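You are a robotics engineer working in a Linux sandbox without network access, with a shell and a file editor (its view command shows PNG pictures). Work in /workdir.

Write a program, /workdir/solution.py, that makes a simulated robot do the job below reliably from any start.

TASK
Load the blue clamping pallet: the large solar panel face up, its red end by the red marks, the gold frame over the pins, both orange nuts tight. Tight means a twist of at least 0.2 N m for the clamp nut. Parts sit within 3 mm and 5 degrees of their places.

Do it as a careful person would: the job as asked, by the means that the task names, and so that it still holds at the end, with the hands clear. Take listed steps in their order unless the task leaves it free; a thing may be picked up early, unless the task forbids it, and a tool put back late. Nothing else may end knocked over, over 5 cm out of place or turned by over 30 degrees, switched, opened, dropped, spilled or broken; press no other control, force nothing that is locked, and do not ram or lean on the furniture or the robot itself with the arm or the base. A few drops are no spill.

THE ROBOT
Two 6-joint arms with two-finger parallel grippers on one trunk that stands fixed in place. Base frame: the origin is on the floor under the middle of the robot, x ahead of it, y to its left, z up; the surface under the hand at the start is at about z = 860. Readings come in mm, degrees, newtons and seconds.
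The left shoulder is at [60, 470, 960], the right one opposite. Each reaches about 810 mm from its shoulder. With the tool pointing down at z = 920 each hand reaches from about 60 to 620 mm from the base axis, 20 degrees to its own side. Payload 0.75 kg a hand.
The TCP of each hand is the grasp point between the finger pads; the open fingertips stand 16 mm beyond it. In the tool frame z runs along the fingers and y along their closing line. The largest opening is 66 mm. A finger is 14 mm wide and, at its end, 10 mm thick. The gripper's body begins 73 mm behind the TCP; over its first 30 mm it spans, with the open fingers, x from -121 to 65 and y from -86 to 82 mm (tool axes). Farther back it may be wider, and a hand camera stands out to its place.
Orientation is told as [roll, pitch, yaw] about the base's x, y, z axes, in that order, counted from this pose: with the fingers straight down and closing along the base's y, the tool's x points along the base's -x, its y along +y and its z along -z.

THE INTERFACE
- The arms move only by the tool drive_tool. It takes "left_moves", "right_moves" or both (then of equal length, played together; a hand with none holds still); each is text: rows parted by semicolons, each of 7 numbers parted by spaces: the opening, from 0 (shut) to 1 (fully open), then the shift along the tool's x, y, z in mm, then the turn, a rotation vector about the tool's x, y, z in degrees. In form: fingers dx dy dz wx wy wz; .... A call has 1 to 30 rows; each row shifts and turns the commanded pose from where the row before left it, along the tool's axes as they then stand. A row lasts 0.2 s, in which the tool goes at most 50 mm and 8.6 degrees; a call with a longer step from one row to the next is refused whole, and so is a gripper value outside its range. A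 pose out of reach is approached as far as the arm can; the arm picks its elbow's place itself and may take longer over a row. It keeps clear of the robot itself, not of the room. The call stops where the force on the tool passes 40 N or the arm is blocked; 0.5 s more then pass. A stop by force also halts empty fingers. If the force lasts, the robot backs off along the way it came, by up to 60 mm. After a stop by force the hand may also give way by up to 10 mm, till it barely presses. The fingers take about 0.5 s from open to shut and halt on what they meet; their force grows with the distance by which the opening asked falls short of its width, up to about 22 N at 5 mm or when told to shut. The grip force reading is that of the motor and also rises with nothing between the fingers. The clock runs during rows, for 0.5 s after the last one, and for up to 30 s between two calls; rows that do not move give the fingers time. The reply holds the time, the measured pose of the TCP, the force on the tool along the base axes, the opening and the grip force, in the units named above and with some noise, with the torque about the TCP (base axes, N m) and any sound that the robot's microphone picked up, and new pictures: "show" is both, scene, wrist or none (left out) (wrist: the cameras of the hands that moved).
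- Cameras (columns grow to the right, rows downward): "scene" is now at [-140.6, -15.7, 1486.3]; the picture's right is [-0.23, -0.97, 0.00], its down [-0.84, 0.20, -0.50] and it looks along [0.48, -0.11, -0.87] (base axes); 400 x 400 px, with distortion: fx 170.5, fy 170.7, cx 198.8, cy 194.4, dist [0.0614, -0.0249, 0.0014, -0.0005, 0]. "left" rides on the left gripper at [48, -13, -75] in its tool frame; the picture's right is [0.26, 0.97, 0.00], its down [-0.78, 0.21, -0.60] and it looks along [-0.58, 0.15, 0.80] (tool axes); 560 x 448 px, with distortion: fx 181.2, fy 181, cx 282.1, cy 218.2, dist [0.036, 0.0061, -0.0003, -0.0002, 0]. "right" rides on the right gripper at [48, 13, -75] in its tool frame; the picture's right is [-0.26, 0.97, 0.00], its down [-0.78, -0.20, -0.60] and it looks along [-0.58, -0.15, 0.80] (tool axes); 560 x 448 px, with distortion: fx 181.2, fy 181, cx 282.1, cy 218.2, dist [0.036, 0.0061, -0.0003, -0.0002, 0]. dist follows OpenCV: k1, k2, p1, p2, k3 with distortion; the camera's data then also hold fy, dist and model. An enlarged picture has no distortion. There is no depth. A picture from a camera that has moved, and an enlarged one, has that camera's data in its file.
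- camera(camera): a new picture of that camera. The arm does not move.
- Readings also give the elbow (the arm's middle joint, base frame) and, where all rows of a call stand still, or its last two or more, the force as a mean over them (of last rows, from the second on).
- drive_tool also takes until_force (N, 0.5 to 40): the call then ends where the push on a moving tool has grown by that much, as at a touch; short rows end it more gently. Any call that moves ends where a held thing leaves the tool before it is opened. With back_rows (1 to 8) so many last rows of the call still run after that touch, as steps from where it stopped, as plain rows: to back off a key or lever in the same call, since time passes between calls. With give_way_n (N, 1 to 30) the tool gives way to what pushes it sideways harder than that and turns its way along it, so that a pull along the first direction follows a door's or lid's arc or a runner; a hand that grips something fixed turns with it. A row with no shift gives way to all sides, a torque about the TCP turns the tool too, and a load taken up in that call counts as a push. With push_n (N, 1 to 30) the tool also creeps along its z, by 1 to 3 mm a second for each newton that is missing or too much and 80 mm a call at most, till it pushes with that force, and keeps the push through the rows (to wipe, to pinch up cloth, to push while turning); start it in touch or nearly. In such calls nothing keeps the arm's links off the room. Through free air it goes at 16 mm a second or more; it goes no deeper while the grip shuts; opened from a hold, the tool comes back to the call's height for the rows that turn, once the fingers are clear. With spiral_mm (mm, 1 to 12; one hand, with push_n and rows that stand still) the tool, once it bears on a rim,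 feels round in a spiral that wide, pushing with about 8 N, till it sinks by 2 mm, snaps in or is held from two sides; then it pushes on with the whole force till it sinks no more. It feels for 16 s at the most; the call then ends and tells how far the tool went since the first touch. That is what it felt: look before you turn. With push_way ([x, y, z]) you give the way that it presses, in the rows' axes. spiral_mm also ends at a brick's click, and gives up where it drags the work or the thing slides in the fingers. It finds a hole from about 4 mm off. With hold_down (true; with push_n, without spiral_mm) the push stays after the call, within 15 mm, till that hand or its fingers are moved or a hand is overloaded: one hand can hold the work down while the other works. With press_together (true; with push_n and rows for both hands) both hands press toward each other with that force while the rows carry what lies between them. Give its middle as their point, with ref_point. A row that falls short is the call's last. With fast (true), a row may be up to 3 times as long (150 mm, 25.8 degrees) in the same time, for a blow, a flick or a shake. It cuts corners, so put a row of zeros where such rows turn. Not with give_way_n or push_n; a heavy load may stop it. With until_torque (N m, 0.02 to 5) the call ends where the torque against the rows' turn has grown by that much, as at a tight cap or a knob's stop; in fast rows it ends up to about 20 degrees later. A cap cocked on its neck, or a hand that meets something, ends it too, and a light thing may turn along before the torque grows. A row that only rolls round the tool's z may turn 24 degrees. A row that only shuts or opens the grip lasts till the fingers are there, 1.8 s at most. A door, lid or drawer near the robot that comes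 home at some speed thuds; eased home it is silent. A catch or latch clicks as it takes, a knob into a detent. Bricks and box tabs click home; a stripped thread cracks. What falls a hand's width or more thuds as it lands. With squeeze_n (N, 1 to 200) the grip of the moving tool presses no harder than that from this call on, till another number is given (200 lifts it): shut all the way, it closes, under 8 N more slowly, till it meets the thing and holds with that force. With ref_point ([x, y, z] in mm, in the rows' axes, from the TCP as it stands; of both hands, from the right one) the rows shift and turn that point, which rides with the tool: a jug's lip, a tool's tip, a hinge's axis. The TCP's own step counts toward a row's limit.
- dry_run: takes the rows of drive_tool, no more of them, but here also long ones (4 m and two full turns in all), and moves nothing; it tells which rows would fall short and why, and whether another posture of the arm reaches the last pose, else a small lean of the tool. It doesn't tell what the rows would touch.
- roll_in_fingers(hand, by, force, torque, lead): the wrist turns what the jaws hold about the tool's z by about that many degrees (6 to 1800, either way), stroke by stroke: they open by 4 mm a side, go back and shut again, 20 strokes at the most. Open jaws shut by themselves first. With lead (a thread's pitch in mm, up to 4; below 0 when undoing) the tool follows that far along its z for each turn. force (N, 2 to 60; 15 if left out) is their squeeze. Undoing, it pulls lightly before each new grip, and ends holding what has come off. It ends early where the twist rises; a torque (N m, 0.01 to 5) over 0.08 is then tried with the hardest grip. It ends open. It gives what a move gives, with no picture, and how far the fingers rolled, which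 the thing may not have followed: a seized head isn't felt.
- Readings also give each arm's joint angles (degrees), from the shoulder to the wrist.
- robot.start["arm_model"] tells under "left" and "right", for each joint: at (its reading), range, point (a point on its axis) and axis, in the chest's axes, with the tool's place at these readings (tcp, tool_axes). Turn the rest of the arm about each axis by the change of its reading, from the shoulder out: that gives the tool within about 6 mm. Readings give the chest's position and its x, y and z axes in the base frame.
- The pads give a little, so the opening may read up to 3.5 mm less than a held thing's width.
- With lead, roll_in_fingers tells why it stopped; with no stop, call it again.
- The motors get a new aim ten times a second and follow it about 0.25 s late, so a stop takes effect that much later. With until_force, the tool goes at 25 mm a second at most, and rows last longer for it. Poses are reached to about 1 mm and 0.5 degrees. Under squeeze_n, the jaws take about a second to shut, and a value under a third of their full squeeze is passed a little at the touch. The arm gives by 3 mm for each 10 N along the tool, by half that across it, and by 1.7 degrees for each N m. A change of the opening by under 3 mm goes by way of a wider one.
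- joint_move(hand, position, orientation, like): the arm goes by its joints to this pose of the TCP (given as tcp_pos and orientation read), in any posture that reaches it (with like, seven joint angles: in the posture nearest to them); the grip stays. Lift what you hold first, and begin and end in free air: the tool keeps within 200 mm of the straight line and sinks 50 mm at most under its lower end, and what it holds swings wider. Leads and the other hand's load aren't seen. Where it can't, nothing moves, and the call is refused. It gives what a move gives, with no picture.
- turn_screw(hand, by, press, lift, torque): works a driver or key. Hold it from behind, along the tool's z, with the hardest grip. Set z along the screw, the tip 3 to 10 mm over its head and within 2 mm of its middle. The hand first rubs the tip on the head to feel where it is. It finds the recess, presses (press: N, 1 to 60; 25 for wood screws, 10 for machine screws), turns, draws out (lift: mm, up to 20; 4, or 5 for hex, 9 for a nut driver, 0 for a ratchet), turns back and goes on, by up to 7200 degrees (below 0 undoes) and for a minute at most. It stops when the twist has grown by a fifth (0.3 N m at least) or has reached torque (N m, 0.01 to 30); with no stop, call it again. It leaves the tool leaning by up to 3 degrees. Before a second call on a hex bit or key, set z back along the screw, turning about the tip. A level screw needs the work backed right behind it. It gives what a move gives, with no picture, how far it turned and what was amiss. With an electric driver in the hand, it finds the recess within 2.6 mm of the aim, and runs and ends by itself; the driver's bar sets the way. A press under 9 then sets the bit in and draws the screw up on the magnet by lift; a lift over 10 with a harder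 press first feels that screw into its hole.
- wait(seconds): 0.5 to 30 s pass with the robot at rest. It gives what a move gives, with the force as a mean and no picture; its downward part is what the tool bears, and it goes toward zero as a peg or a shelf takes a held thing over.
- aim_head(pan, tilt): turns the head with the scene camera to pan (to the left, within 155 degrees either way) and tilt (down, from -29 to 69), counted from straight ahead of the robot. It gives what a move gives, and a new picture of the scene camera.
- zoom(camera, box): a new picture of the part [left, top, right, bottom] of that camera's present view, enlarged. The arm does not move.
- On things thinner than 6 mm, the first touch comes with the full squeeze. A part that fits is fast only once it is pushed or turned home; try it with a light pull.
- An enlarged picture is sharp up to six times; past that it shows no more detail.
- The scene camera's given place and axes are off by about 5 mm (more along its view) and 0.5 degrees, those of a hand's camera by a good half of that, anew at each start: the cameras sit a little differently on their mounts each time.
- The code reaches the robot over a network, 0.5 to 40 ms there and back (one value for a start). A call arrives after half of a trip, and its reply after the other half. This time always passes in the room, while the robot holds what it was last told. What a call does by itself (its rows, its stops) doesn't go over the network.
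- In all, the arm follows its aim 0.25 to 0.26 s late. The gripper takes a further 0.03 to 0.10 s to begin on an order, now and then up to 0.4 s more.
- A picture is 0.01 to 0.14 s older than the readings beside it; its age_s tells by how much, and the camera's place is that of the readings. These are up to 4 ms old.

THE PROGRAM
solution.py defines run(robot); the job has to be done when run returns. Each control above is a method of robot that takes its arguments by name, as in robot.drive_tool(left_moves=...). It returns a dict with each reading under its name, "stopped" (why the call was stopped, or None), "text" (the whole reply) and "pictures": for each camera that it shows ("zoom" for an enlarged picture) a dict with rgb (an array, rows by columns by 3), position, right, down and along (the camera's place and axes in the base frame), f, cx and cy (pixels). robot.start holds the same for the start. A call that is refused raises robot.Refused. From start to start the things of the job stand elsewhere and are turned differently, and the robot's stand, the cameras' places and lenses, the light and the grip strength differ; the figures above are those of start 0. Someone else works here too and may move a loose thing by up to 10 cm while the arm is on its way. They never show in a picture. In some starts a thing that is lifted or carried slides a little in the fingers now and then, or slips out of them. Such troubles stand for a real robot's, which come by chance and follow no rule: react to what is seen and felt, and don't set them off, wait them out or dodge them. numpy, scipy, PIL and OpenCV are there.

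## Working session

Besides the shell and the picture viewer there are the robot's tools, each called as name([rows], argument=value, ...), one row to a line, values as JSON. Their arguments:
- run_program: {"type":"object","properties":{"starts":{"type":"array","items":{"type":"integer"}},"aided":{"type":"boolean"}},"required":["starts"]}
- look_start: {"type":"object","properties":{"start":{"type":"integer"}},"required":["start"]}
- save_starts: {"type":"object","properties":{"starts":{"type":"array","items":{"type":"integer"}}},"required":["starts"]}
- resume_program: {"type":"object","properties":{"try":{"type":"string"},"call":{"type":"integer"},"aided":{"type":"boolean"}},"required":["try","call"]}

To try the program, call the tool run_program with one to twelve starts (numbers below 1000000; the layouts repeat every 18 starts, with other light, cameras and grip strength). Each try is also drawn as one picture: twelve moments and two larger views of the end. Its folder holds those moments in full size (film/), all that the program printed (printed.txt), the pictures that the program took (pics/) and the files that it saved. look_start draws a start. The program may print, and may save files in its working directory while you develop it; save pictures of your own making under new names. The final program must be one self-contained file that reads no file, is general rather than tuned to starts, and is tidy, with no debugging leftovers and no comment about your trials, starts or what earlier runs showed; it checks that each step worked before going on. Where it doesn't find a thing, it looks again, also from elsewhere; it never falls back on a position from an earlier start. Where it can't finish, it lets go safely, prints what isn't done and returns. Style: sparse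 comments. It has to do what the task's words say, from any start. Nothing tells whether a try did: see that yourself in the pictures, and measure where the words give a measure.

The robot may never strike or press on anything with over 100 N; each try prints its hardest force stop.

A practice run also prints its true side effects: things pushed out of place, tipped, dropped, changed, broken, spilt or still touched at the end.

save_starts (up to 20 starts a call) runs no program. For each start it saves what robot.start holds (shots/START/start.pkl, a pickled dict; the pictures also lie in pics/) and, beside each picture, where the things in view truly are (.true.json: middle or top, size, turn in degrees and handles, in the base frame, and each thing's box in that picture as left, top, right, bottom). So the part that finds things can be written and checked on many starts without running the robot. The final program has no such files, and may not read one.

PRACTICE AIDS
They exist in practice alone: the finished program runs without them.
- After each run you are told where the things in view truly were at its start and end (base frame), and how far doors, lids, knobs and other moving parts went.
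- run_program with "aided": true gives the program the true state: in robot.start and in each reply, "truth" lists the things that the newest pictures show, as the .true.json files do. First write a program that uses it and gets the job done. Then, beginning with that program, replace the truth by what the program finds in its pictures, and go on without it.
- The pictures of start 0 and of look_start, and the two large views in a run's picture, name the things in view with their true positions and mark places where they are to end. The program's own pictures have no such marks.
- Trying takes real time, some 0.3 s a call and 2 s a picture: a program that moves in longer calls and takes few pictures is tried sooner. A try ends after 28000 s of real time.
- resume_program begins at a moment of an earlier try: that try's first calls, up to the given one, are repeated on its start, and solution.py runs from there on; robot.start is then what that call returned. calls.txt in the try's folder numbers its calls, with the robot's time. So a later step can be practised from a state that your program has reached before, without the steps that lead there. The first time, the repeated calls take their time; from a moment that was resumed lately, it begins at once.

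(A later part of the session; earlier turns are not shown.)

```bash
cd /workdir && cat src/d_3_job.py
```

```text
# ---------------------------------------------------------------- the job

FIRM = (3, 3, 1, 0.5, 0.5, 2)
STROKE, NUT_GRIP = 160.0, 6.0
PITCH, LEAD_IN, NUT_CLEARANCE = 1.0, 1.25, 0.25
ENOUGH_TORQUE = (0.31, 0.29, 0.26, 0.24, 0.22, 0.21, 0.2, 0.2, 0.2)


class Job:
    def __init__(self, robot):
        self.arms = {hand: Arm(robot, hand) for hand in SIDE}
        self.bench = Bench(robot)
        self.plan = Planner(self.bench)
        self.arm = self.home = None
        self.surveyed = self.inspected = False

    # -------- seeing

    def calibrate(self):
        for arm in self.arms.values():
            arm.park()
            found = [arm.find_camera()]
            for yaw in (-60, 20):
                if found[-1][0] < 0.85:
                    arm.move(upright(330, 330 * SIDE[arm.hand], 1010, yaw * SIDE[arm.hand]))
                    found.append(arm.find_camera())
            arm.mount = max(found, key=lambda f: f[0])[1]
            arm.park()

    def survey(self):
        for arm in self.arms.values():
            arm.park()
        self.arm, self.inspected = None, False
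        for pan, tilt in ((0, 50), (-15, 56), (15, 44)):
            missing = [part for part in self.bench.survey(self.bench.scene_views(pan, tilt)) if part is not self.bench.board]
            if not missing:
                self.surveyed = True
                if self.bench.right is None:
                    for arm in self.arms.values():
                        arm.controls = self.bench.front + BENCH_DEPTH + 25
                    self.bench.right = min(part.footprint()[:, 1].min() for part in self.bench.loose()) - 22
                return
        raise Trouble("the %s cannot be found" % missing[0].name)

    def picture(self, *parts, margin=0.0):
        arm = self.arm
        if arm.held:
            self.bench.put(arm.held, arm.at @ arm.held_at)
        points = np.vstack([carry(part.T, part.shape.corners) for part in parts])
        return arm.view(np.vstack([points + (x, y, 0) for x in (-margin, margin) for y in (-margin, margin)]))

    def see(self, part, view=None, reach=0.0, doubt=None, anyhow=False):
        """Measure a part with the working hand's camera, searching within `reach` of where it was, and at any height and tilt if asked."""
        arm, bench = self.arm, self.bench
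        view = view or self.picture(part, margin=0.6 * reach)
        if arm.held not in (None, part):
            view = view.without(arm.held.solids())
        guesses = [part.T]
        if reach:
            places = bench.seek(part, [view], around(part.T, reach), [part.T[2, 3]], yaw_of(part.T) + np.arange(-16, 17, 4))
            guesses += [pose(T[:3, 3], turn((0, 0, yaw_of(T) - yaw_of(part.T))) @ part.T[:3, :3]) for T in places]
        if anyhow:
            tilts = [(0, 0, 0)] if part in bench.nuts else [(0, 0, 0), (17, 0, 0), (-17, 0, 0), (0, 12, 0), (0, -12, 0)]
            places = bench.seek(part, [view], around(part.T, reach), TABLE + np.arange(0, 31, 10), yaw_of(part.T) + np.arange(-16, 17, 4))
            guesses += [T @ pose(R=turn(tilt)) for T in places for tilt in tilts]
        fit = bench.fit(part, [view], guesses, doubt)
        if fit is None:
            raise Trouble("the %s is not where it was" % part.name)
        lies_flat = part.dragged and not arm.held and not doubt and fit.share > 0.7 and part.T[2, 3] < TABLE + 5
        bench.put(part, arm.level(fit.T) if lies_flat else fit.T)
        if part is arm.held:
            arm.held_at = inv(arm.at) @ part.T

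    def face(self, part, aside=0.0):
        """Bring the camera to where it shows the whole part."""
        way = part.T[:2, 3] - shoulder(self.arm.hand)[:2]
        self.arm.opening = 1.0
        self.arm.hover(upright(*part.T[:2, 3], TABLE + 110, np.degrees(np.arctan2(way[1], way[0]))) @ flat(70, aside, 0))

    def use(self, hand):
        """Make this arm the working one: the other goes aside, and this one takes its bearings on the pallet."""
        arm, pallet = self.arms[hand], self.bench.pallet
        if self.arm is not arm:
            if self.arm:
                self.arm.park()
            self.arm, sightings = arm, []
            for aside in (-45, 45) if arm.doubt[5, 5] > 1 else (0,):
                self.face(pallet, aside)
                self.see(pallet, reach=45)
                self.see(pallet)
                sightings.append(arm.sighting(pallet.T))
            arm.correct(lambda offsets: (sightings[0](offsets) - sightings[-1](offsets))[:2, 3], (0.7, 0.7))
            self.bench.put(pallet, sightings[-1](arm.offsets))
            if self.home is None:
                self.home = place_of(pallet.T)
            note("USE", hand, arm.offsets, np.sqrt(np.diag(arm.doubt)), brief(pallet.T))  # dev
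        return arm

    def inspect(self, part):
        """Measure how a part lies on others, such as the board: the room for the fingers depends on it."""
        board = self.bench.board
        self.use("right" if part.T[1, 3] < 40 else "left")
        self.face(part)
        self.see(part, reach=40, anyhow=True)
        self.see(part)
        if board.T is not None and np.linalg.norm(board.T[:2, 3] - part.T[:2, 3]) < 170:
            view = self.picture(board, margin=20).without(part.solids())
            guesses = self.bench.seek(board, [view], around(board.T, 35), [TABLE], yaw_of(board.T) + np.arange(-8, 9, 2))
            fit = self.bench.fit(board, [view], [board.T, *guesses])
            board.T = fit.T if fit else board.T
        self.inspected = True

    # -------- handling

    def approach(self, part, hand, k):
        """Bring the open fingers close over a part, set for its k-th grip."""
        arm, grip = self.use(hand), part.grips[k]
        note("TAKE", part.name, hand, k, untwist(grip @ pose((0, 0, TIP), DOWN)))  # dev
        arm.opening = part.opening / OPENING
        arm.hover(part.T @ grip)
        self.see(part, reach=35)
        if overreach(hand, part.T @ grip) > FULL_STRETCH - EASY_STRETCH or self.plan.taking(part)[list(SIDE).index(hand), k] > BARRED + 200:
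            raise Trouble("the %s needs another grip" % part.name)
        for above in (28, 14):
            if arm.lower(part.T @ grip, above):
                raise Trouble("the fingers met something over the %s" % part.name)
            self.see(part)

    def take(self, part, hand, k):
        """Close the fingers on a part. A grip that fails costs more from then on."""
        part.costs[k] += 5
        self.approach(part, hand, k)
        arm, grip = self.arm, part.grips[k]
        thin = part is self.bench.panel
        arm.lower(part.T @ grip, -4 if thin else 0, 8 if thin else 3)
        note("  down", arm.lack(part.T @ grip), arm.force)  # dev
        if -arm.lack(part.T @ grip)[2] > part.slack + 1.5:
            raise Trouble("the fingers did not get down beside the %s" % part.name)
        for _ in range(4):
            if arm.lack(part.T @ grip)[2] > (4 if thin else 1.5):
                arm.nudge(raised(part.T @ grip, -2 * thin))
        arm.bear(3 if thin else 0)
        arm.fingers(0)
        note("  shut", arm.width, arm.force, arm.lack(part.T @ grip))  # dev
        self.check_grip(part)
        arm.held, arm.held_at = part, inv(arm.at) @ part.T
        part.costs[k] -= 5

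    def check_grip(self, part):
        if not self.arm.holds(part):
            raise Trouble("the %s is not held" % part.name)

    def lift(self):
        arm = self.arm
        with contextlib.suppress(Trouble):
            self.see(arm.held, reach=8)
        arm.rise()
        self.check_grip(arm.held)
        self.see(arm.held)
        note("  held", untwist(inv(arm.held_at) @ pose((0, 0, TIP), DOWN)))  # dev

    def release(self):
        arm, part = self.arm, self.arm.held
        arm.bear(3)
        self.bench.put(part, arm.at @ arm.held_at)
        arm.held = None
        arm.fingers(part.opening)
        arm.rise()

    def lay_down(self):
        """Lay the held part on a free place of the table, from where it can be loaded."""
        arm, grip = self.arm, inv(self.arm.held_at)
        target = arm.above(flats(self.plan.best_place(arm.held, arm.hand, grip)) @ grip, TABLE)
        note("LAY", brief(target @ arm.held_at))  # dev
        arm.hover(target)
        arm.lower(target, -3, 8)
        self.release()

    def shift(self, part, hand, k, goal):
        """Bring a part to another place on the table; heavy ones slide there."""
        note("SHIFT", part.name, hand, k, place_of(part.T), goal)  # dev
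        planned, dragged = yaw_of(part.T), part.dragged and part.T[2, 3] < TABLE + 5
        self.take(part, hand, k)
        arm = self.arm
        if dragged:
            start = place_of(part.T)
            start[2] = planned + wrap(start[2] - planned)
            stops = flats(np.linspace(start, goal, 9)) @ inv(flats(start)) @ arm.at
            arm.move(*stops[1:], step=8)
            arm.nudge(stops[-1])
            self.check_grip(part)
            self.release()
        else:
            self.lift()
            self.lay_down()
        self.see(part, reach=20, anyhow=not dragged)

    def slide(self, part):
        """Draw a part out onto the bare table: under the shut fingertips, or with them in its window."""
        hand, lean, way = self.plan.best_slide(part)
        note("SLIDE", part.name, hand, lean, place_of(part.T), way)  # dev
        arm = self.use(hand)
        arm.opening = 1.0
        arm.hover(touch_pose(part, hand, lean))
        self.see(part, reach=20)
        arm.fingers(0)
        if not arm.lower(touch_pose(part, hand, lean), -5, 10):
            raise Trouble("the %s was not felt" % part.name)
        if not part.middle:
            way = way + 12 * unit(way)
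        start, steps = raised(arm.at, 0 if part.middle else 2), int(np.linalg.norm(way) / 4) + 1
        arm.trim = np.zeros(6)
        for k in range(1, steps + 1):
            z = min(start[2, 3], arm.at[2, 3]) if part.middle else start[2, 3]
            q = arm.joints_at(shifted(start, way * k / steps + (0, 0, z - start[2, 3])))
            arm.go([raised(arm.aim_for(q, q - arm.joints), -5 if part.middle else 0)])
            note("   slide", arm.at[:3, 3], arm.force)  # dev
        arm.rise()
        self.surveyed = False

    def align(self, seat, reach=0.0):
        """Measure the held part and the pallet in one picture. Tells the tool's goal and how far the part is off its seat."""
        arm, pallet = self.arm, self.bench.pallet
        self.check_grip(arm.held)
        view = self.picture(pallet, arm.held, margin=0.5 * reach)
        self.see(arm.held, self.picture(arm.held) if arm.held in self.bench.nuts else view)
        self.see(pallet, view, reach, (15, 15, 2, 1, 1, 8) if reach else FIRM)
        off = untwist(inv(pallet.T @ seat) @ arm.held.T)
        note("  off", off, arm.force)  # dev
        return pallet.T @ seat @ inv(arm.held_at), off

    def insert(self, seat, entry, play, depth):
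        """Lower the held part into its seat. It enters `entry` above it and must come within `depth` of it.
        Where it lands beside the seat, the next try is aimed that much the other way."""
        arm, lead = self.arm, np.zeros(3)
        arm.hover(self.bench.pallet.T @ seat @ inv(arm.held_at))
        target, off = self.align(seat, 25)
        if overreach(arm.hand, target) > FULL_STRETCH - EASY_STRETCH:
            raise Trouble("the pallet is out of reach")
        for above in (entry + 13, entry + 5):
            arm.lower(target, above)
            target, off = self.align(seat)
        for _ in range(7):
            arm.lower(shifted(target, lead), -4, entry + 8)
            target, off = self.align(seat)
            if off[2] < depth and np.abs(off[:2]).max() < play:
                return
            lead[:2] = np.clip(lead[:2] + 0.8 * arm.lack(target)[:2], -3, 3)
            arm.move(raised(arm.at, max(7, entry + 5 - off[2])), step=5)
            target, off = self.align(seat)
        raise Trouble("the %s does not go into its place" % arm.held.name)

    def off_seat(self, part, seat):
        """How far a part that was let go on the pallet is off its seat."""
        pallet = self.bench.pallet
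        view = self.picture(pallet)
        self.see(part, self.picture(part) if part in self.bench.nuts else view)
        self.see(pallet, view.without(part.solids()), doubt=FIRM)
        off = untwist(inv(pallet.T @ seat) @ part.T)
        note("  SEATED", part.name, off)  # dev
        return off

    def place_panel(self, panel):
        """Lay the panel into its nest; where the fingers would meet the pallet first, it drops the last bit."""
        pallet, seat = self.bench.pallet, panel.seats[0]
        tips = corners((-7, 7, -36, 36, TIP, TIP))
        tips = np.vstack([tips, tips * (1, 0.76, 1)])
        stands = excess(pallet.depth(carry(pallet.T @ seat @ inv(self.arm.held_at), tips)).max(), 0)
        note("  stands", stands)  # dev
        self.insert(raised(seat, stands), 2, 1.3, 1.5)
        self.release()
        off = self.off_seat(panel, seat)
        if np.abs(off[:3]).max() < 1.6 and np.abs(off[3:5]).max() < 1.3 and abs(off[5]) < 3:
            panel.seat, panel.done, pallet.shape = seat, True, pallet_with_panel(*off[:2])

    def place_frame(self, frame):
        seat = frame.seats[0]
        self.insert(seat, 15, 2.5, 3)
        self.release()
        if np.abs(self.off_seat(frame, seat)).max() < 2.5:
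            frame.seat, frame.done, self.bench.pallet.shape = seat, True, PALLET_WITH_FRAME

    def place_nut(self, nut):
        """Set the held nut on a stud, the camera looking along the pallet and the wrist free to turn on."""
        arm, seat = self.arm, self.bench.open_seats(nut)[0]
        twisted = heading(arm.hand, self.bench.pallet.T @ seat @ pose(R=DOWN))[1]
        arm.held_at = pose(arm.held_at[:3, 3], DOWN)
        self.insert(seat @ flat(0, 0, 0, (twisted + 25) % 180 - 25 - twisted), 0, 1.8, 1.5)
        nut.seat = raised(seat, -LEAD_IN)
        self.screw(nut)

    # -------- the nuts

    def nut_gap(self, nut):
        """The height of a nut on its stud over the frame. The pallet may have swung round with it."""
        pallet = self.bench.pallet
        self.see(nut, reach=8)
        lies, stud = nut.T, carry(pallet.T, nut.seat[:3, 3])
        turns = [flat(*lies[:2, 3], stud[2], by) @ pose(-stud) @ pallet.T for by in (0, -7, -14, -21, -28)]
        fit = self.bench.fit(pallet, [self.picture(pallet, margin=20)], turns, (5, 5, 2, 0.5, 0.5, 4), 0.75)
        if fit is None:
            raise Trouble("the pallet is not where it was")
        self.bench.put(pallet, fit.T)
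        nut.T = lies
        x, y, z = carry(inv(pallet.T), lies[:3, 3])
        note("  nut at", x, y, z, brief(pallet.T), *tr(self.arm))  # dev
        if np.hypot(x - nut.seat[0, 3], y) > 4:
            raise Trouble("the nut is not on its stud")
        return z - FRAME_TOP

    def wind_back(self, nut, wrist):
        """Open the fingers and turn them back, well over the frame."""
        arm = self.arm
        arm.bear()
        arm.fingers(nut.opening)
        arm.move(arm.above(arm.at, self.bench.pallet.T[2, 3] + FRAME_TOP + 10))
        arm.roll(wrist - arm.joints[5])

    def regrip(self, nut, height):
        """Close the open fingers on a nut again, with their tips at this height."""
        arm = self.arm
        target = upright(*nut.T[:2, 3], height + TIP, sum(heading(arm.hand, arm.at)))
        arm.settle(target, (1, 1, 1.5))
        arm.fingers(0)
        note("  regrip", arm.lack(target))  # dev
        self.check_grip(nut)

    def screw(self, nut):
        """Run the gripped nut down its stud by counted turns. It stops just short of the frame, which thus stays level,
        and the loose pallet does not turn with it."""
        arm, gap, snug = self.arm, nut.seat[2, 3] - FRAME_TOP, False
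        arm.held = None
        for stroke in range(14):
            arm.bear(8 if gap > 4.5 else 5)
            while gap > NUT_CLEARANCE + 0.02 and arm.joints[5] < STROKE - 5 and not snug:
                by = min(STROKE - arm.joints[5], 360 * (gap - NUT_CLEARANCE) / PITCH, 360 if gap > 2.5 else 40)
                gap -= PITCH * by / 360
                nut.seat = flat(nut.seat[0, 3], 0, FRAME_TOP + gap)
                arm.roll(by)
                snug = gap < 2.5 and arm.torque > 0.19
                note("   run", gap, arm.torque) if gap < 2.5 else 0  # dev
            self.wind_back(nut, -STROKE)
            gap = max(gap, self.nut_gap(nut) - 1.6)
            if gap < NUT_CLEARANCE + 0.1 or snug and gap < 2.5:
                nut.down = True
                arm.rise()
                return
            self.regrip(nut, self.bench.pallet.T[2, 3] + FRAME_TOP + NUT_GRIP + 0.5 * gap)
            if stroke >= 4 and gap > 3.2:
                arm.held, arm.held_at, nut.seat = nut, inv(arm.at) @ nut.T, None
                raise Trouble("the nut does not take the thread")
        raise Trouble("the nut does not run down")

    def brace(self, nut, hand):
        """Keep the pallet from turning with the other hand, its fingers round the other nut. Tells that arm."""
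        pallet, other = self.bench.pallet, next(name for name in SIDE if name != hand)
        twin = next(each for each in self.bench.nuts if each is not nut)
        self.use(hand)
        stands = pallet.T
        arm = self.use(other)
        grip = inv(twin.seat) @ braces(nut)[self.plan.bracing(nut, pallet.T)[list(SIDE).index(other)].argmin()]
        arm.opening = 1.0
        arm.hover(raised(twin.T @ grip, 45))
        for above in (40, 20):
            arm.lower(twin.T @ grip, above)
            guesses = [twin.T @ flat(x, y, 0) for x, y in ((0, 0), (-4, 0), (4, 0), (0, -4), (0, 4))]
            fit = self.bench.fit(twin, [self.picture(twin, margin=8)], guesses, (4, 4, 3, 0.2, 0.2, 0.2))
            twin.T = fit.T if fit and fit.share > 0.7 else twin.T
        arm.lower(twin.T @ grip, 0, 3)
        arm.settle(twin.T @ grip, 2)
        note("  BRACE", other, arm.lack(twin.T @ grip), arm.force)  # dev
        self.straddle(arm, twin)
        self.arm = self.arms[hand]
        self.bench.put(pallet, stands)
        return arm

    def straddle(self, arm, nut):
        """Feel that a nut is between the fingers, then give it a little play, so that the arms do not strain against each other."""
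        arm.fingers(0)
        note("  straddle", arm.width)  # dev
        if not arm.holds(nut):
            raise Trouble("the pallet is not held")
        arm.fingers(arm.width + 5)

    def twist(self, last, gently):
        """Turn the gripped nut by steps till the wrist is at `last`, or the nut stalls and the fingers ride up on its
        corners. Tells the torque that it bore and whether it stalled."""
        arm, torques, narrowest = self.arm, [0.0], self.arm.width
        arm.bear(4)
        while arm.joints[5] < last - 5 and len(torques) < 50 and np.mean(torques[-3:]) < 0.37 and arm.width < narrowest + 0.19:
            arm.roll(min(last - arm.joints[5], 6 if gently or max(torques) > 0.15 else 20))
            torques.append(arm.torque - np.median(arm.idle_torques))
            narrowest = min(narrowest, arm.width)
            last = min(last, arm.joints[5] + 70) if torques[-1] > 0.15 else last
            note("   twist", "%.0f T %.2f w %.1f" % (arm.joints[5], torques[-1], arm.width), *tr(arm))  # dev
        stalled = arm.joints[5] < last - 5 and max(torques) > 0.15
        return np.median(torques[-3:]) if stalled and len(torques) > 5 else max(torques), stalled

    def tighten(self, nut, hand, k):
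        """Twist a nut tight while the other hand steadies the pallet, keeping the gripper's long side away from that hand."""
        holder = self.brace(nut, hand)
        self.approach(nut, hand, k)
        arm, torque, stalls, anchor = self.arm, 0.0, 0, nut.T[:2, 3]
        toward = yaw_of(self.bench.pallet.T) + (180 if nut.seat[0, 3] > 0 else 0)
        facing = wrap(arm.joints[5] + sum(heading(hand, arm.at)) - toward)
        first, last = np.clip((facing - 300, facing - 60) if facing > 0 else (facing + 60, facing + 300), -STROKE, STROKE)
        for stroke in range(20):
            self.wind_back(nut, first - 10)
            if stroke:
                self.straddle(holder, nut)
            for _ in range(2):
                arm.roll(5)
                arm.idle_torques.append(arm.torque)
            self.see(nut, reach=6)
            self.regrip(nut, nut.T[2, 3] + NUT_GRIP)
            for _ in range(3):
                if np.linalg.norm(anchor - arm.at[:2, 3]) > 3:
                    arm.nudge(shifted(arm.at, np.r_[anchor - arm.at[:2, 3], 0]))
            nut.T = shifted(nut.T, np.r_[arm.at[:2, 3] - nut.T[:2, 3], 0])
            torque, stalled = self.twist(last, torque > 0.15 or stalls)
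            note("TIGHT", torque, stalled, np.median(arm.idle_torques), arm.at[:2, 3] - anchor)  # dev
            if stalled and torque > ENOUGH_TORQUE[stalls]:
                nut.done = True
                self.hands_off()
                return
            stalls += stalled
            if stalls == len(ENOUGH_TORQUE):
                break
        raise Trouble("the nut does not come tight")

    # -------- the order of the work

    def pending(self):
        """The parts that are still to be loaded, in their order."""
        bench = self.bench
        if all(nut.down for nut in bench.nuts):
            nuts = sorted(bench.nuts, key=lambda nut: self.plan.loading(nut).min())
        else:
            nuts = sorted(bench.nuts, key=lambda nut: (nut.down, nut.seat is None, np.linalg.norm(nut.T[:2, 3] - bench.pallet.T[:2, 3])))
        return [part for part in (bench.panel, bench.frame, *nuts) if not part.done]

    def load(self, part, hand, k):
        """The part's next step, with this hand and grip."""
        if part.down:
            self.tighten(part, hand, k)
            return
        self.take(part, hand, k)
        if part.seat is not None:
            self.screw(part)
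        else:
            self.lift()
            {"panel": self.place_panel, "frame": self.place_frame, "nut": self.place_nut}[part.name](part)

    def prepare(self, part, later):
        """Move the pallet or the part, so that one grip reaches both the part and its seat."""
        move = self.plan.next_move(part, later)
        if move:
            self.shift(*move)
        elif part.seat is None:
            self.slide(part)
        else:
            raise Trouble("the pallet cannot be brought within reach")

    def bring_home(self):
        """Slide the pallet back toward where it stood. Tells whether it is as near as it can be brought."""
        def away(poses):
            turned = wrap(np.degrees(np.arctan2(poses[..., 1, 0], poses[..., 0, 0])) - self.home[2])
            return np.hypot(np.linalg.norm(poses[..., :2, 3] - self.home[:2], axis=-1), 1.5 * turned)

        pallet = self.bench.pallet
        if away(pallet.T) < 32:
            return True
        best, hand, k, goal = self.plan.best_move(pallet, lambda poses: 5 * away(poses))
        if hand is None or away(flats(goal)) > away(pallet.T) - 10:
            return True
        self.shift(pallet, hand, k, goal)
        return False

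    def advance(self):
        """Do the next piece of the job. Tells whether any was left."""
        bench = self.bench
        if not self.surveyed:
            self.survey()
        parts = self.pending()
        if not parts:
            return not self.bring_home()
        part = parts[0]
        if part.seat is None and not self.inspected:
            self.inspect(part)
        cost = self.plan.loading(part)
        if cost.min() < BARRED:
            hand, k = np.unravel_index(cost.argmin(), cost.shape)
            self.load(part, list(SIDE)[hand], part.seating[k])
        else:
            self.prepare(part, parts[1:])
        return True

    def hands_off(self):
        """Open the fingers and take the hands aside, the working one first."""
        for arm in sorted(self.arms.values(), key=lambda arm: arm is not self.arm):
            arm.held = None
            if not arm.parked:
                for step in (arm.bear, lambda: arm.fingers(max(arm.width + 9, 38)), arm.rise, arm.park):
                    with contextlib.suppress(Trouble, arm.robot.Refused):
                        step()
        self.arm = None

    def let_go(self):
        """After a trouble: lay down what the hand carries, and take the hands away."""
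        arm = self.arm
        self.surveyed = False
        with contextlib.suppress(Trouble):
            if arm and arm.held and arm.held.seat is None and (arm.at @ arm.held_at)[2, 3] > TABLE + 5:
                self.check_grip(arm.held)
                self.lay_down()
        self.hands_off()


def run(robot):
    job = Job(robot)
    bench, troubles = job.bench, []
    job.calibrate()
    for _ in range(40):
        try:
            if len(troubles) > 11 or not job.advance():
                break
        except (Trouble, robot.Refused) as trouble:
            note("TROUBLE", trouble)  # dev
            troubles.append(trouble)
            job.let_go()
    job.hands_off()
    left = [part.name for part in (bench.panel, bench.frame, *bench.nuts) if not part.done]
    if left:
        print("Not done: %s. Last trouble: %s." % (", ".join(left), troubles[-1] if troubles else "too many moves"))
    else:
        print("The pallet is loaded and both nuts are tight.")
```

```bash
cd /workdir && cat src/d_1_scene.py src/d_2_plan.py src/exp.py src/z_log.py src/dev_note.py
```

```text
# ---------------------------------------------------------------- the things on the bench

BENCH_DEPTH = 275.0


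def grip_pose(width, tip, station, flip, lean, roll):
    """A tool pose in a part's own frame; `tip` is the height of the higher finger's lowest corner."""
    R = turn((roll, 0, 0)) @ turn((0, 0, flip)) @ turn((0, -lean, 0)) @ DOWN
    height = tip + np.abs(np.sin(np.radians([lean, roll]))) @ (7, -width / 2)
    return pose((station, 0, height), R) @ pose((0, 0, -TIP))


class Part:
    """A loose thing. `T` is where it lies; `seat` is its place on the pallet, once it is there.

    A nut is `down` when it has been run down its stud, and `done` when it is tight. A grip is `width` wide and puts the fingertips at the height `tip`, or at most `slack` higher. Grips farther from
    the middle or more leaning than `seating` allows serve only to move the thing about."""

    def __init__(self, name, shape, doubt, width=0, opening=OPENING, tip=0, slack=3, stations=(0,), flips=(0, 180), leans=(0,),
                 rolls=(0,), seating=(0, 0), seats=(), dragged=False, extra=()):
        self.name, self.shape, self.doubt, self.seats, self.dragged = name, shape, doubt, seats, dragged
        self.width, self.opening, self.tip, self.slack = width, opening, tip, slack
        self.T = self.seat = None
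        self.down = self.done = False
        self.boxes = np.array([*shape.boxes, *extra])
        self.half = np.abs(shape.corners[:, :2]).max(0)
        self.middle = max((box[5] for box in self.boxes if box[0] < 0 < box[1] and box[2] < 0 < box[3]), default=0)
        options = np.array(list(itertools.product(stations, flips, leans, rolls)), float)
        self.grips = np.array([grip_pose(width, tip, *option) for option in options])
        station, _, lean, roll = np.abs(options.T)
        self.costs = 25 * (station / self.half[0]) ** 2 + lean / 3 + (lean / 10) ** 2 + (roll / 4) ** 2
        self.seating = np.flatnonzero((station <= seating[0]) & (lean <= seating[1]))

    def solids(self):
        return [carry(self.T, points) for points in self.shape.solids]

    def footprint(self):
        x, y = (np.linspace(-h, h, int(h / 5) + 2) for h in self.half)
        return carry(self.T, [(i, j, 0) for i in x for j in y])[:, :2]

    def depth(self, points):
        """How far points lie under this part's upper surface."""
        local = carry(inv(self.T), points)[..., None, :]
        over = ((local[..., :2] > self.boxes[:, [0, 2]] - 1) & (local[..., :2] < self.boxes[:, [1, 3]] + 1)).all(-1)
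        return np.where(over, self.boxes[:, 5] - local[..., 2], -99).max(-1)


def room(half, poses, points):
    """The gap between a rectangle at each of these poses and the nearest of the points."""
    gaps = []
    for some in np.array_split(poses, len(poses) // 500 + 1):
        local = (points - some[:, None, :2, 3]) @ some[:, :2, :2]
        gaps.append((np.abs(local) - half).max(-1).min(-1))
    return np.concatenate(gaps)


def front_edge(views):
    """The x of the bench's front edge: a step in brightness, with a slot every 40 mm behind it."""
    xs = np.arange(190.0, 720)
    ground = np.stack(np.meshgrid(xs, np.arange(-150.0, 400, 4), [TABLE], indexing="ij"), -1)[:, :, 0]
    rows = [view.sample(view.rgb.min(2) / np.percentile(view.rgb, 80), view.project(ground), np.nan) for view in views]
    light = np.nan_to_num(np.ma.median(np.ma.masked_invalid(np.hstack(rows)), 1).filled(0))
    slot = np.minimum(np.roll(light, 8), np.roll(light, -8)) - light
    scores = [slot[k + 20:k + 221:40].sum() + 2 * (light[k + 2:k + 14].mean() - light[k - 12:k - 1].mean()) for k in range(12, 300)]
    return xs[12 + np.argmax(scores)]


class Bench:
    """What lies where, as last seen."""

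    def __init__(self, robot):
        self.robot = robot
        self.pallet = Part("pallet", PALLET, (15, 15, 15, 6, 6, 8), 58.3, tip=12, stations=(-35, 35), leans=(0, 10, 20, 30, 36), dragged=True)
        self.panel = Part("panel", PANEL, (15, 15, 15, 12, 12, 8), 50, 59, slack=1, stations=(-27, -16, -8, 0, 8, 16, 27),
                          leans=(-10, 0, 10, 20, 30), rolls=(-13, -7, 0, 7, 13), seating=(27, 30), seats=[flat(0, 0, PAD_TOP)])
        self.frame = Part("frame", FRAME, (15, 15, 15, 6, 6, 8), 56, tip=1.5, stations=(-55, 0, 55), leans=(-10, 0, 10, 20, 30, 36),
                          seating=(0, 20), seats=[flat(0, 0, PAD_TOP + 3)], dragged=True)
        self.nuts = [Part("nut", NUT, (15, 15, 4, 0.2, 0.2, 0.2), 25, 38, tip=5, flips=range(0, 360, 30), leans=(0, 15, 30),
                          seats=[flat(x, 0, STUD_TOP) for x in (STUD_X, -STUD_X)]) for _ in range(2)]
        self.board = Part("board", BOARD, (15, 15, 2, 1, 1, 8), extra=RIBS)
        self.parts = [self.pallet, self.frame, self.panel, *self.nuts, self.board]
        self.front = self.right = None

    def loose(self, *but):
        return [p for p in self.parts if p.T is not None and p.seat is None and p not in but]

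    def open_seats(self, part):
        if part.seat is not None:
            return [part.seat]
        taken = [nut.seat[0, 3] for nut in self.nuts if nut.seat is not None]
        return [seat for seat in part.seats if seat[0, 3] not in taken]

    def put(self, part, T):
        part.T = T
        for rider in self.parts:
            if rider.seat is not None and part is self.pallet:
                rider.T = T @ rider.seat

    def fit(self, part, views, guesses, doubt=None, enough=1.1):
        """The best fit from these guesses, or None where the part does not show there. The first is also tried at close range."""
        fits = [Fit(views, part.shape, T, doubt or part.doubt, (6, 4, 3, 3)) for T in guesses[:1]]
        for T in guesses:
            if not any(f.share > enough and f.count > 100 for f in fits):
                fits.append(Fit(views, part.shape, T, doubt or part.doubt))
        fit = max(fits, key=lambda f: f.count * f.share, default=None)
        if fit: note("  fit", part.name, len(VIEWS) - 1, fit.count, fit.share, brief(fit.T), fit.spread)  # dev
        if fit and VIEWS and views[0].pic is VIEWS[-1]["pic"]: VIEWS[-1]["fits"].append((shape_name(part.shape), fit.T, views[0].hidden))  # dev
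        if fit is None or fit.count < 30 or fit.share < 0.45:
            return None
        turned = fit.T @ flat(0, 0, 0, 180)
        if part.shape in END_MARKS and END_MARKS[part.shape](views, turned) > END_MARKS[part.shape](views, fit.T) + 1:
            note("  FLIP", part.name)  # dev
            fit.T = turned
        return fit

    def seek(self, part, views, area, levels, yaws=range(0, 360, 5), count=1):
        yaws = [np.median(yaws)] if part in self.nuts else yaws
        places = [place for level in levels for place in search(views, part.shape, area, level, yaws, count)]
        note("  seek", part.name, [(round(float(s), 2), brief(T)[:4]) for s, T in places])  # dev
        return [T for score, T in places if score > max(0.06, 0.6 * max(score for score, _ in places))]

    def scene_views(self, pan, tilt):
        whole = self.robot.aim_head(pan=pan, tilt=tilt)["pictures"]["scene"]
        near, far = (240, 620) if self.front is None else (self.front, self.front + BENCH_DEPTH + 80)
        views = []
        for y in (-280, 20, 320):
            uv = project(whole, carry(inv(camera_pose(whole)), corners((near, far, y - 170, y + 170, TABLE, TABLE))))
            pic = self.robot.zoom(camera="scene", box=box_round(whole, uv, 6))["pictures"]["zoom"]
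            views.append(View(pic, camera_pose(pic)))
        return views

    def survey(self, views):
        """Find all that is not yet on the pallet. Tells what is missing."""
        if self.front is None:
            self.front = front_edge(views)
            note("front", self.front)  # dev
        missing, found = [], []
        for part in self.parts:
            if part in self.nuts and part.seat is not None and not part.down and self.pallet in found:
                fit = self.fit(part, views, [part.T], (5, 5, 2, 0.2, 0.2, 0.2))
                if fit is None or np.linalg.norm(fit.T[:3, 3] - part.T[:3, 3]) > 7:
                    part.seat = None
            if part.seat is None and not self.find(part, views, found):
                missing.append(part)
            else:
                found.append(part)
        return missing

    def find(self, part, views, found):
        """Search the front of the bench for a part, then all round its last place, then the top of the pallet."""
        area = (self.front - 10, self.front + BENCH_DEPTH, -420, 580)
        others = [p for p in self.parts if p is not self.pallet and (p in self.nuts and p.seat is not None or p in found and p.seat is None)]
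        clear = [view.without([solid for other in others for solid in other.solids()]) for view in views]
        free = [view.without(self.pallet.solids()) for view in clear] if self.pallet in found else clear
        doubt = (15, 15, 15, 12, 12, 8) if part is self.panel else (15, 15, 1, 0.5, 0.5, 8)
        fit = self.fit(part, free, self.seek(part, free, area, [TABLE], count=3), doubt)
        if fit is None and part.T is not None:
            fit = self.fit(part, free, self.seek(part, free, around(part.T, 115), [TABLE], count=2), doubt)
        if fit is None and self.pallet in found and part is not self.board:
            fit = self.fit(part, clear, self.seek(part, clear, around(self.pallet.T, 110), [TABLE + 15, TABLE + 30], count=2))
        if fit:
            self.put(part, fit.T)
            if part in self.nuts and self.frame.done:
                x, y, z = carry(inv(self.pallet.T), fit.T[:3, 3])
                for seat in self.open_seats(part):
                    if np.hypot(x - seat[0, 3], y) < 7 and z > FRAME_TOP - 6:
                        part.seat = flat(seat[0, 3], 0, FRAME_TOP)
        return fit is not None


def around(T, reach):
    return T[0, 3] - reach, T[0, 3] + reach, T[1, 3] - reach, T[1, 3] + reach


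def key_hole(views, T):
    """How much the spot where the frame's key hole should be differs from the gold beside it."""
    spots = np.array([(x, y, 0) for x in (-1, 0, 1) for y in (-1, 0, 1)]) + (*KEY, 8)
    pairs = [(view.colour_at(carry(T, spots)), view.colour_at(carry(T, spots - (0, 12, 0)))) for view in views]
    return max((np.linalg.norm(hole.mean(0) - gold.mean(0)) / 25 for hole, gold in pairs if len(hole) and len(gold)), default=np.nan)


def red_marks(shape, views, T):
    """How red the spots are where a shape's red marks should be."""
    spots = [(x, y, box[5]) for box in shape.boxes[shape.boxes[:, 6] == RED]
             for x in np.linspace(*box[:2], 5)[1:-1] for y in np.linspace(*box[2:4], 12)[1:-1]]
    r, g, b = np.log(np.vstack([view.colour_at(carry(T, spots)) for view in views]) + 12).T
    return excess(np.median(r - g - excess(g, b)), 0) / 0.12 if len(r) > 5 else 0


END_MARKS = {FRAME: key_hole, PANEL: functools.partial(red_marks, PANEL), PALLET: functools.partial(red_marks, PALLET)}


# ---------------------------------------------------------------- choosing grips and moves

BARRED = 1000.0
SPARE = 12.0
BRACES = np.array([flat(0, 0, 0, flip) @ grip_pose(0, 4, 4, 0, 52, 0) for flip in (0, -20, 20, -36, 36)])
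BODY = np.array([(x, y * side, -73.0) for x, y in ((-121, 30), (-38, 86), (32, 86), (65, 28)) for side in (1, -1)])


def bar(over):
    return np.where(over > 0, BARRED + 10 * over, 0)


class Planner:
    """Costs come as arrays over (..., hand, grip); BARRED or more means that it cannot be done."""

    def __init__(self, bench):
        self.bench = bench

    def strain(self, tools, spare=0.0):
        """The cost of tool poses, by the arm's reach and by the room under the gripper's body."""
        body = carry_all(tools, BODY)
        floor = TABLE + np.interp(body[..., 0] - self.bench.front, (270, 280, 310, 320), (38, 66, 66, 88))
        overs = [np.maximum(overreach(hand, tools) + spare, 2 * (floor - body[..., 2]).max(-1)) for hand in SIDE]
        return np.stack([bar(over) + 0.2 * excess(over, -25) for over in overs], -2)

    def taking(self, part):
        """The cost of gripping a part where it lies, with the things round it in the fingers' way."""
        lowest = carry(part.T, part.shape.corners)[:, 2].min() - TABLE
        tools = raised(part.T, -lowest if lowest < 2.5 else 0) @ part.grips
        across = np.linspace(part.width / 2 + 2, part.opening / 2 + 10, 6)
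        tips = carry_all(tools, np.array([(x, y, TIP) for x in (-7, 0, 7) for y in (*across, *-across)]))
        others = [p for p in self.bench.parts if p.T is not None and p is not part and (p.seat is None or part is not self.bench.pallet)]
        rise = np.max([TABLE - tips[..., 2]] + [p.depth(tips) for p in others], (0, 2))
        return self.strain(tools) + bar(rise - part.slack) + 4 * np.clip(rise, -2, 3) + 8 + 60 * np.abs(tools[:, 2, 1]) + part.costs

    def bracing(self, nut, poses, spare=0.0):
        """The cost of steadying the pallet against a nut's twist; the hand must come from its own side."""
        tools = poses[..., None, :, :] @ braces(nut)
        across = np.stack([-SIDE[hand] * tools[..., 1, 2] for hand in SIDE], -2)
        return self.strain(tools, spare) + bar(100 * (0.5 - across)) - 20 * (across - 0.8) + (0, 5, 5, 14, 14)

    def seating(self, part, pallet, grips):
        """The cost of holding a part in its seat, with the pallet where it is or at supposed poses."""
        poses, spare = (self.bench.pallet.T, 0) if pallet is None else (pallet, SPARE)
        if part.down:
            tools = (poses @ part.seat)[..., None, :, :] @ part.grips[grips]
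            facing = np.sign(part.seat[0, 3]) * part.grips[grips, 0, 0]
            return self.strain(tools, spare) + bar(facing - 0.1) + self.bracing(part, poses, spare).min(-1, keepdims=True)[..., ::-1, :]
        if part in self.bench.nuts:
            tools = [(poses @ seat)[..., None, :, :] @ part.grips[part.seating] for seat in self.bench.open_seats(part)]
            return sum(self.strain(each, spare).min(-1, keepdims=True) for each in tools)
        return self.strain((poses @ part.seats[0])[..., None, :, :] @ part.grips[grips], spare)

    def loading(self, part, pallet=None, lies=None):
        """The cost of bringing a part to its seat with one of its seating grips; `lies` are supposed poses of it."""
        if lies is not None:
            grips = part.seating[np.abs(part.grips[part.seating, 2, 1]) < 0.01]
            return self.strain(lies[:, None] @ part.grips[grips], SPARE) + part.costs[grips] + self.seating(part, None, grips)
        if part.seat is not None and pallet is not None:
            return self.seating(part, pallet, part.seating)
        take = self.taking(part)[:, part.seating]
        few = np.arange(len(part.seating)) if pallet is None else np.unique(take.argsort()[:, :30])
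        return take[:, few] + self.seating(part, pallet, part.seating[few])

    def gap(self, part, places, *ignored):
        """The free room round a part at these places."""
        bench, poses = self.bench, flats(places.reshape(-1, 3))
        middle = np.abs(poses[:, 0, 3] - bench.front - BENCH_DEPTH / 2)
        along, across = (np.abs(poses[:, :2, :2]) @ part.half).T
        gap = np.minimum(BENCH_DEPTH / 2 + 8 - middle - along, poses[:, 1, 3] - across - bench.right)
        for other in bench.loose(part, *ignored):
            near = np.linalg.norm(poses[:, :2, 3] - other.T[:2, 3], axis=1) < np.hypot(*part.half) + np.hypot(*other.half) + 40
            if near.any():
                gap[near] = np.minimum(gap[near], room(part.half, poses[near], other.footprint()))
        return gap.reshape(places.shape[:-1])

    def free_places(self, part, dragged=False, turning=True, margin=18):
        """Places that the part can be brought to, each with a cost for its distance and its lack of room."""
        start, front = place_of(part.T), self.bench.front
        turns = [0] if part in self.bench.nuts or not turning else range(-105, 106, 15) if dragged else range(-180, 180, 20)
        xs, ys = np.arange(front + 25, front + BENCH_DEPTH, 10), np.arange(self.bench.right + 25, 400, 10)
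        goals = np.array(list(itertools.product(xs, ys, start[2] + np.array(turns))))
        goals = goals[self.gap(part, goals) > margin]
        if dragged:
            under = [other for other in self.bench.loose(part) if room(part.half, part.T[None], other.footprint())[0] < -4]
            least = min(margin if turning else margin / 4, self.gap(part, start, *under) - 2)
            for t in np.arange(1, 10) / 10:
                goals = goals[self.gap(part, start + (goals - start) * t, *under) > least]
        gap = self.gap(part, goals)
        return goals, 0.03 * np.linalg.norm(goals - start, axis=1) + 0.3 * excess(40, gap) + 3 * excess(21, gap)

    def best_move(self, part, outlook):
        """The move of a part after which `outlook` of its pose is lowest: (cost, hand, grip, place)."""
        dragged = part.dragged and part.T[2, 3] < TABLE + 5
        goals, cost = self.free_places(part, dragged, margin=14 if dragged else 18)
        taking = self.taking(part)
        tried = np.unique(taking.argsort()[:, :20])
        tools = flats(goals)[:, None] @ part.grips[tried]
        grips = taking[:, tried] + self.strain(tools, SPARE / 2)
        for k, hand in enumerate(SIDE):
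            spin = sum(heading(hand, tools)) - sum(heading(hand, part.T @ part.grips[tried]))
            grips[:, k] += BARRED * (dragged & (np.abs(spin - goals[:, 2:] + yaw_of(part.T)) > 90))
        able = grips.min((1, 2), initial=np.inf) < BARRED
        if not able.any():
            return np.inf, None, None, None
        goals, grips = goals[able], grips[able]
        total = grips + (cost[able] + outlook(flats(goals)))[:, None, None]
        goal, hand, grip = np.unravel_index(np.where(grips < BARRED, total, np.inf).argmin(), total.shape)
        return total[goal, hand, grip], list(SIDE)[hand], tried[grip], goals[goal]

    def next_move(self, part, later):
        """What to move so that a part can be loaded: (thing, hand, grip, place), or None where no grip helps."""
        pallet = self.bench.pallet

        def ahead(poses=None):
            return 0.02 * sum(cheapest(self.loading(other, poses)) for other in later)

        def part_move():
            return (*self.best_move(part, lambda poses: cheapest(self.loading(part, lies=poses)) + ahead()), part)

        def making_room(poses):
            totals, stands = np.full(len(poses), np.inf), pallet.T
            useful = np.flatnonzero(cheapest(self.seating(part, poses, part.seating)) < BARRED)
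            for k in useful[::len(useful) // 25 + 1]:
                pallet.T = poses[k]
                totals[k] = part_move()[0]
            pallet.T = stands
            return totals

        moves = [(*self.best_move(pallet, lambda poses: cheapest(self.loading(part, poses)) + ahead(poses)), pallet)]
        if part.seat is None:
            moves.append(part_move())
            if min(move[0] for move in moves) >= BARRED:
                moves.append((*self.best_move(pallet, making_room), pallet))
        cost, hand, grip, place, thing = min(moves, key=lambda move: move[0])
        note("PLAN", part.name, np.array([m[0] for m in moves]))  # dev
        nearer = cost < self.loading(part).min() + ahead() and (part.seat is not None or self.taking(part).min() < BARRED)
        return (thing, hand, grip, place) if cost < BARRED or nearer else None

    def best_place(self, part, hand, grip):
        """Where to lay down a part that this hand holds by this grip."""
        goals, cost = self.free_places(part)
        if not len(goals):
            raise Trouble("there is no room for the %s" % part.name)
        strain = self.strain(flats(goals)[:, None] @ grip, SPARE / 2)[:, list(SIDE).index(hand), 0]
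        return goals[(cost + strain + 9 * strain * (strain >= BARRED) + cheapest(self.loading(part, lies=flats(goals)))).argmin()]

    def best_slide(self, part):
        """How to draw a part that no grip fits to the nearest place where one does: (hand, the tool's lean, way)."""
        for margin in (18, 12, 4):
            goals, cost = self.free_places(part, dragged=True, turning=False, margin=margin)
            cost = 5 * cost + cheapest(self.strain(flats(goals)[:, None] @ part.grips, 2 * SPARE) + part.costs)
            ways = np.c_[goals[:, :2] - part.T[:2, 3], np.zeros(len(goals))]
            options = []
            for (k, hand), lean in itertools.product(enumerate(SIDE), (0, 15, 25, 33)):
                tools = np.tile(touch_pose(part, hand, lean), (len(ways) + 1, 1, 1))
                tools[1:, :3, 3] += ways
                strain = self.strain(tools, SPARE / 2)[k]
                options += [(total, hand, lean, way) for total, way in zip(cost + strain[0] + strain[1:] + lean / 2, ways)
                            if total < BARRED and np.linalg.norm(way) > 10]
            if options:
                return min(options, key=lambda option: option[0])[1:]
        raise Trouble("the %s cannot be brought to the pallet" % part.name)


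def braces(nut):
    """Tool poses on the pallet that straddle the other nut and lean well away from this one."""
    return flat(-nut.seat[0, 3], 0, FRAME_TOP, 0 if nut.seat[0, 3] > 0 else 180) @ BRACES


def touch_pose(part, hand, lean):
    """The shut fingertips on the middle of a part, pointing away from the shoulder."""
    x, y, z = carry(part.T, (0, 0, part.middle))
    return flat(x, y, z, np.degrees(np.arctan2(y - shoulder(hand)[1], x - shoulder(hand)[0]))) @ grip_pose(0, 0, 0, 0, lean, 0)


def cheapest(cost):
    return cost.min((-2, -1))
REPLAY=None
DROP={"panel","frame","nut"}
RNG=[None]
_insert=Job.insert
def insert(self,seat,*a):
    arm=self.arm;part=arm.held
    if part.name in DROP:
        rng=RNG[0]
        for _ in range(50):
            d=rng.uniform(-1,1,3)*{"panel":(60,55,35),"frame":(60,55,35),"nut":(45,40,10)}[part.name]
            T=self.bench.pallet.T@seat@flat(d[0],d[1],0,d[2])@inv(arm.held_at)
            if overreach(arm.hand,arm.above(T))<10 and T[0,3]>self.bench.front+45: break
        DROP.discard(part.name);note("DROP",part.name,d)
        arm.hover(T);arm.fingers(66 if part.name!="nut" else 40)
        raise Trouble("the %s dropped"%part.name)
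    return _insert(self,seat,*a)
Job.insert=insert
_advance=Job.advance
def advance(self):
    if any(n.down for n in self.bench.nuts): print("TEST OK");raise SystemExit
    return _advance(self)
Job.advance=advance
_r0=run
def run(robot):
    RNG[0]=np.random.default_rng(int(1000*np.abs(robot.start["left_tcp_pos"]).sum()))
    try: _r0(robot)
    except SystemExit: pass

import pickle as _pk, glob as _gl
REPLAY = globals().get("REPLAY")
class _Rec:
    def __init__(s,robot):
        s._r=robot;s.Refused=robot.Refused;s.old=[]
        if REPLAY: s.old=_pk.load(open(_gl.glob('/workdir/runs/%s*/calls.pkl'%REPLAY[0])[0],'rb'))[:REPLAY[1]+1]
        s.start=s.old[0][2] if s.old else robot.start;s.log=[('start',{},s.start)]
    def __getattr__(s,n):
        f=getattr(s._r,n)
        def g(**k):
            i=len(s.log)
            if i<len(s.old):
                assert s.old[i][0]==n,(i,n,s.old[i][0]);r=s.old[i][2]
            else: r=f(**k)
            s.log.append((n,k,r));CALL[0]=i;LAST[0]=r;return r
        return g
_run=run
def run(robot):
    rec=_Rec(robot)
    import sys,io
    out=sys.stdout;sys.stdout=log=open('log.txt','w',buffering=1)
    try: _run(rec)
    except Exception:
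        import traceback;print(traceback.format_exc());print('TROUBLE CRASH',traceback.format_exc()[-120:].replace(chr(10),' '))
    finally:
        sys.stdout=out;log.close();L=open('log.txt').read().splitlines();T=[l.replace('TROUBLE the ','')[:60] for l in L if 'TROUBLE' in l];print(len(T),'troubles:',' | '.join(T[:4]),'||',L[-1][:90])
        _pk.dump(rec.log,open('calls.pkl','wb'));_pk.dump(VIEWS,open('views.pkl','wb'))
np.set_printoptions(precision=2, suppress=True, linewidth=200)
CALL = [0]
def note(*a):
    if not globals().get("REPLAY") or CALL[0] >= REPLAY[1] - 1:
        print("#%d" % CALL[0], *[round(float(x), 2) if isinstance(x, (float, np.floating)) else x for x in a])
def truth(r, name): return [t for t in r.get('truth', []) if t['name'] == name]
def brief(T): return np.r_[T[:3, 3] - (0, 0, TABLE), yaw_of(T), np.degrees(T[:2, 2])]
VIEWS = []
LOUD = False
def shape_name(shape): return ([k for k, v in globals().items() if v is shape] + ["pallet_with_panel(%.2f,%.2f)" % tuple(shape.boxes[-1, :4].reshape(2, 2).mean(1) - (36.2, 0)) if len(shape.boxes) > 9 and shape.boxes[-1, 0] > 0 else "pallet_with_panel(%.2f,%.2f)" % tuple(shape.boxes[-1, :4].reshape(2, 2).mean(1) + (36.2, 0))])[0]
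def tr(a):
    r = LAST[0]
    p = truth(r, "clamping pallet"); n = [t for t in truth(r, "clamp nut") if t["centre"][2] > 880]
    return [("true", t["centre"], t["yaw"]) for t in p] + [(t["centre"][2], wrap(t["yaw"] - p[0]["yaw"])) for t in n if p]
LAST = [{}]
```

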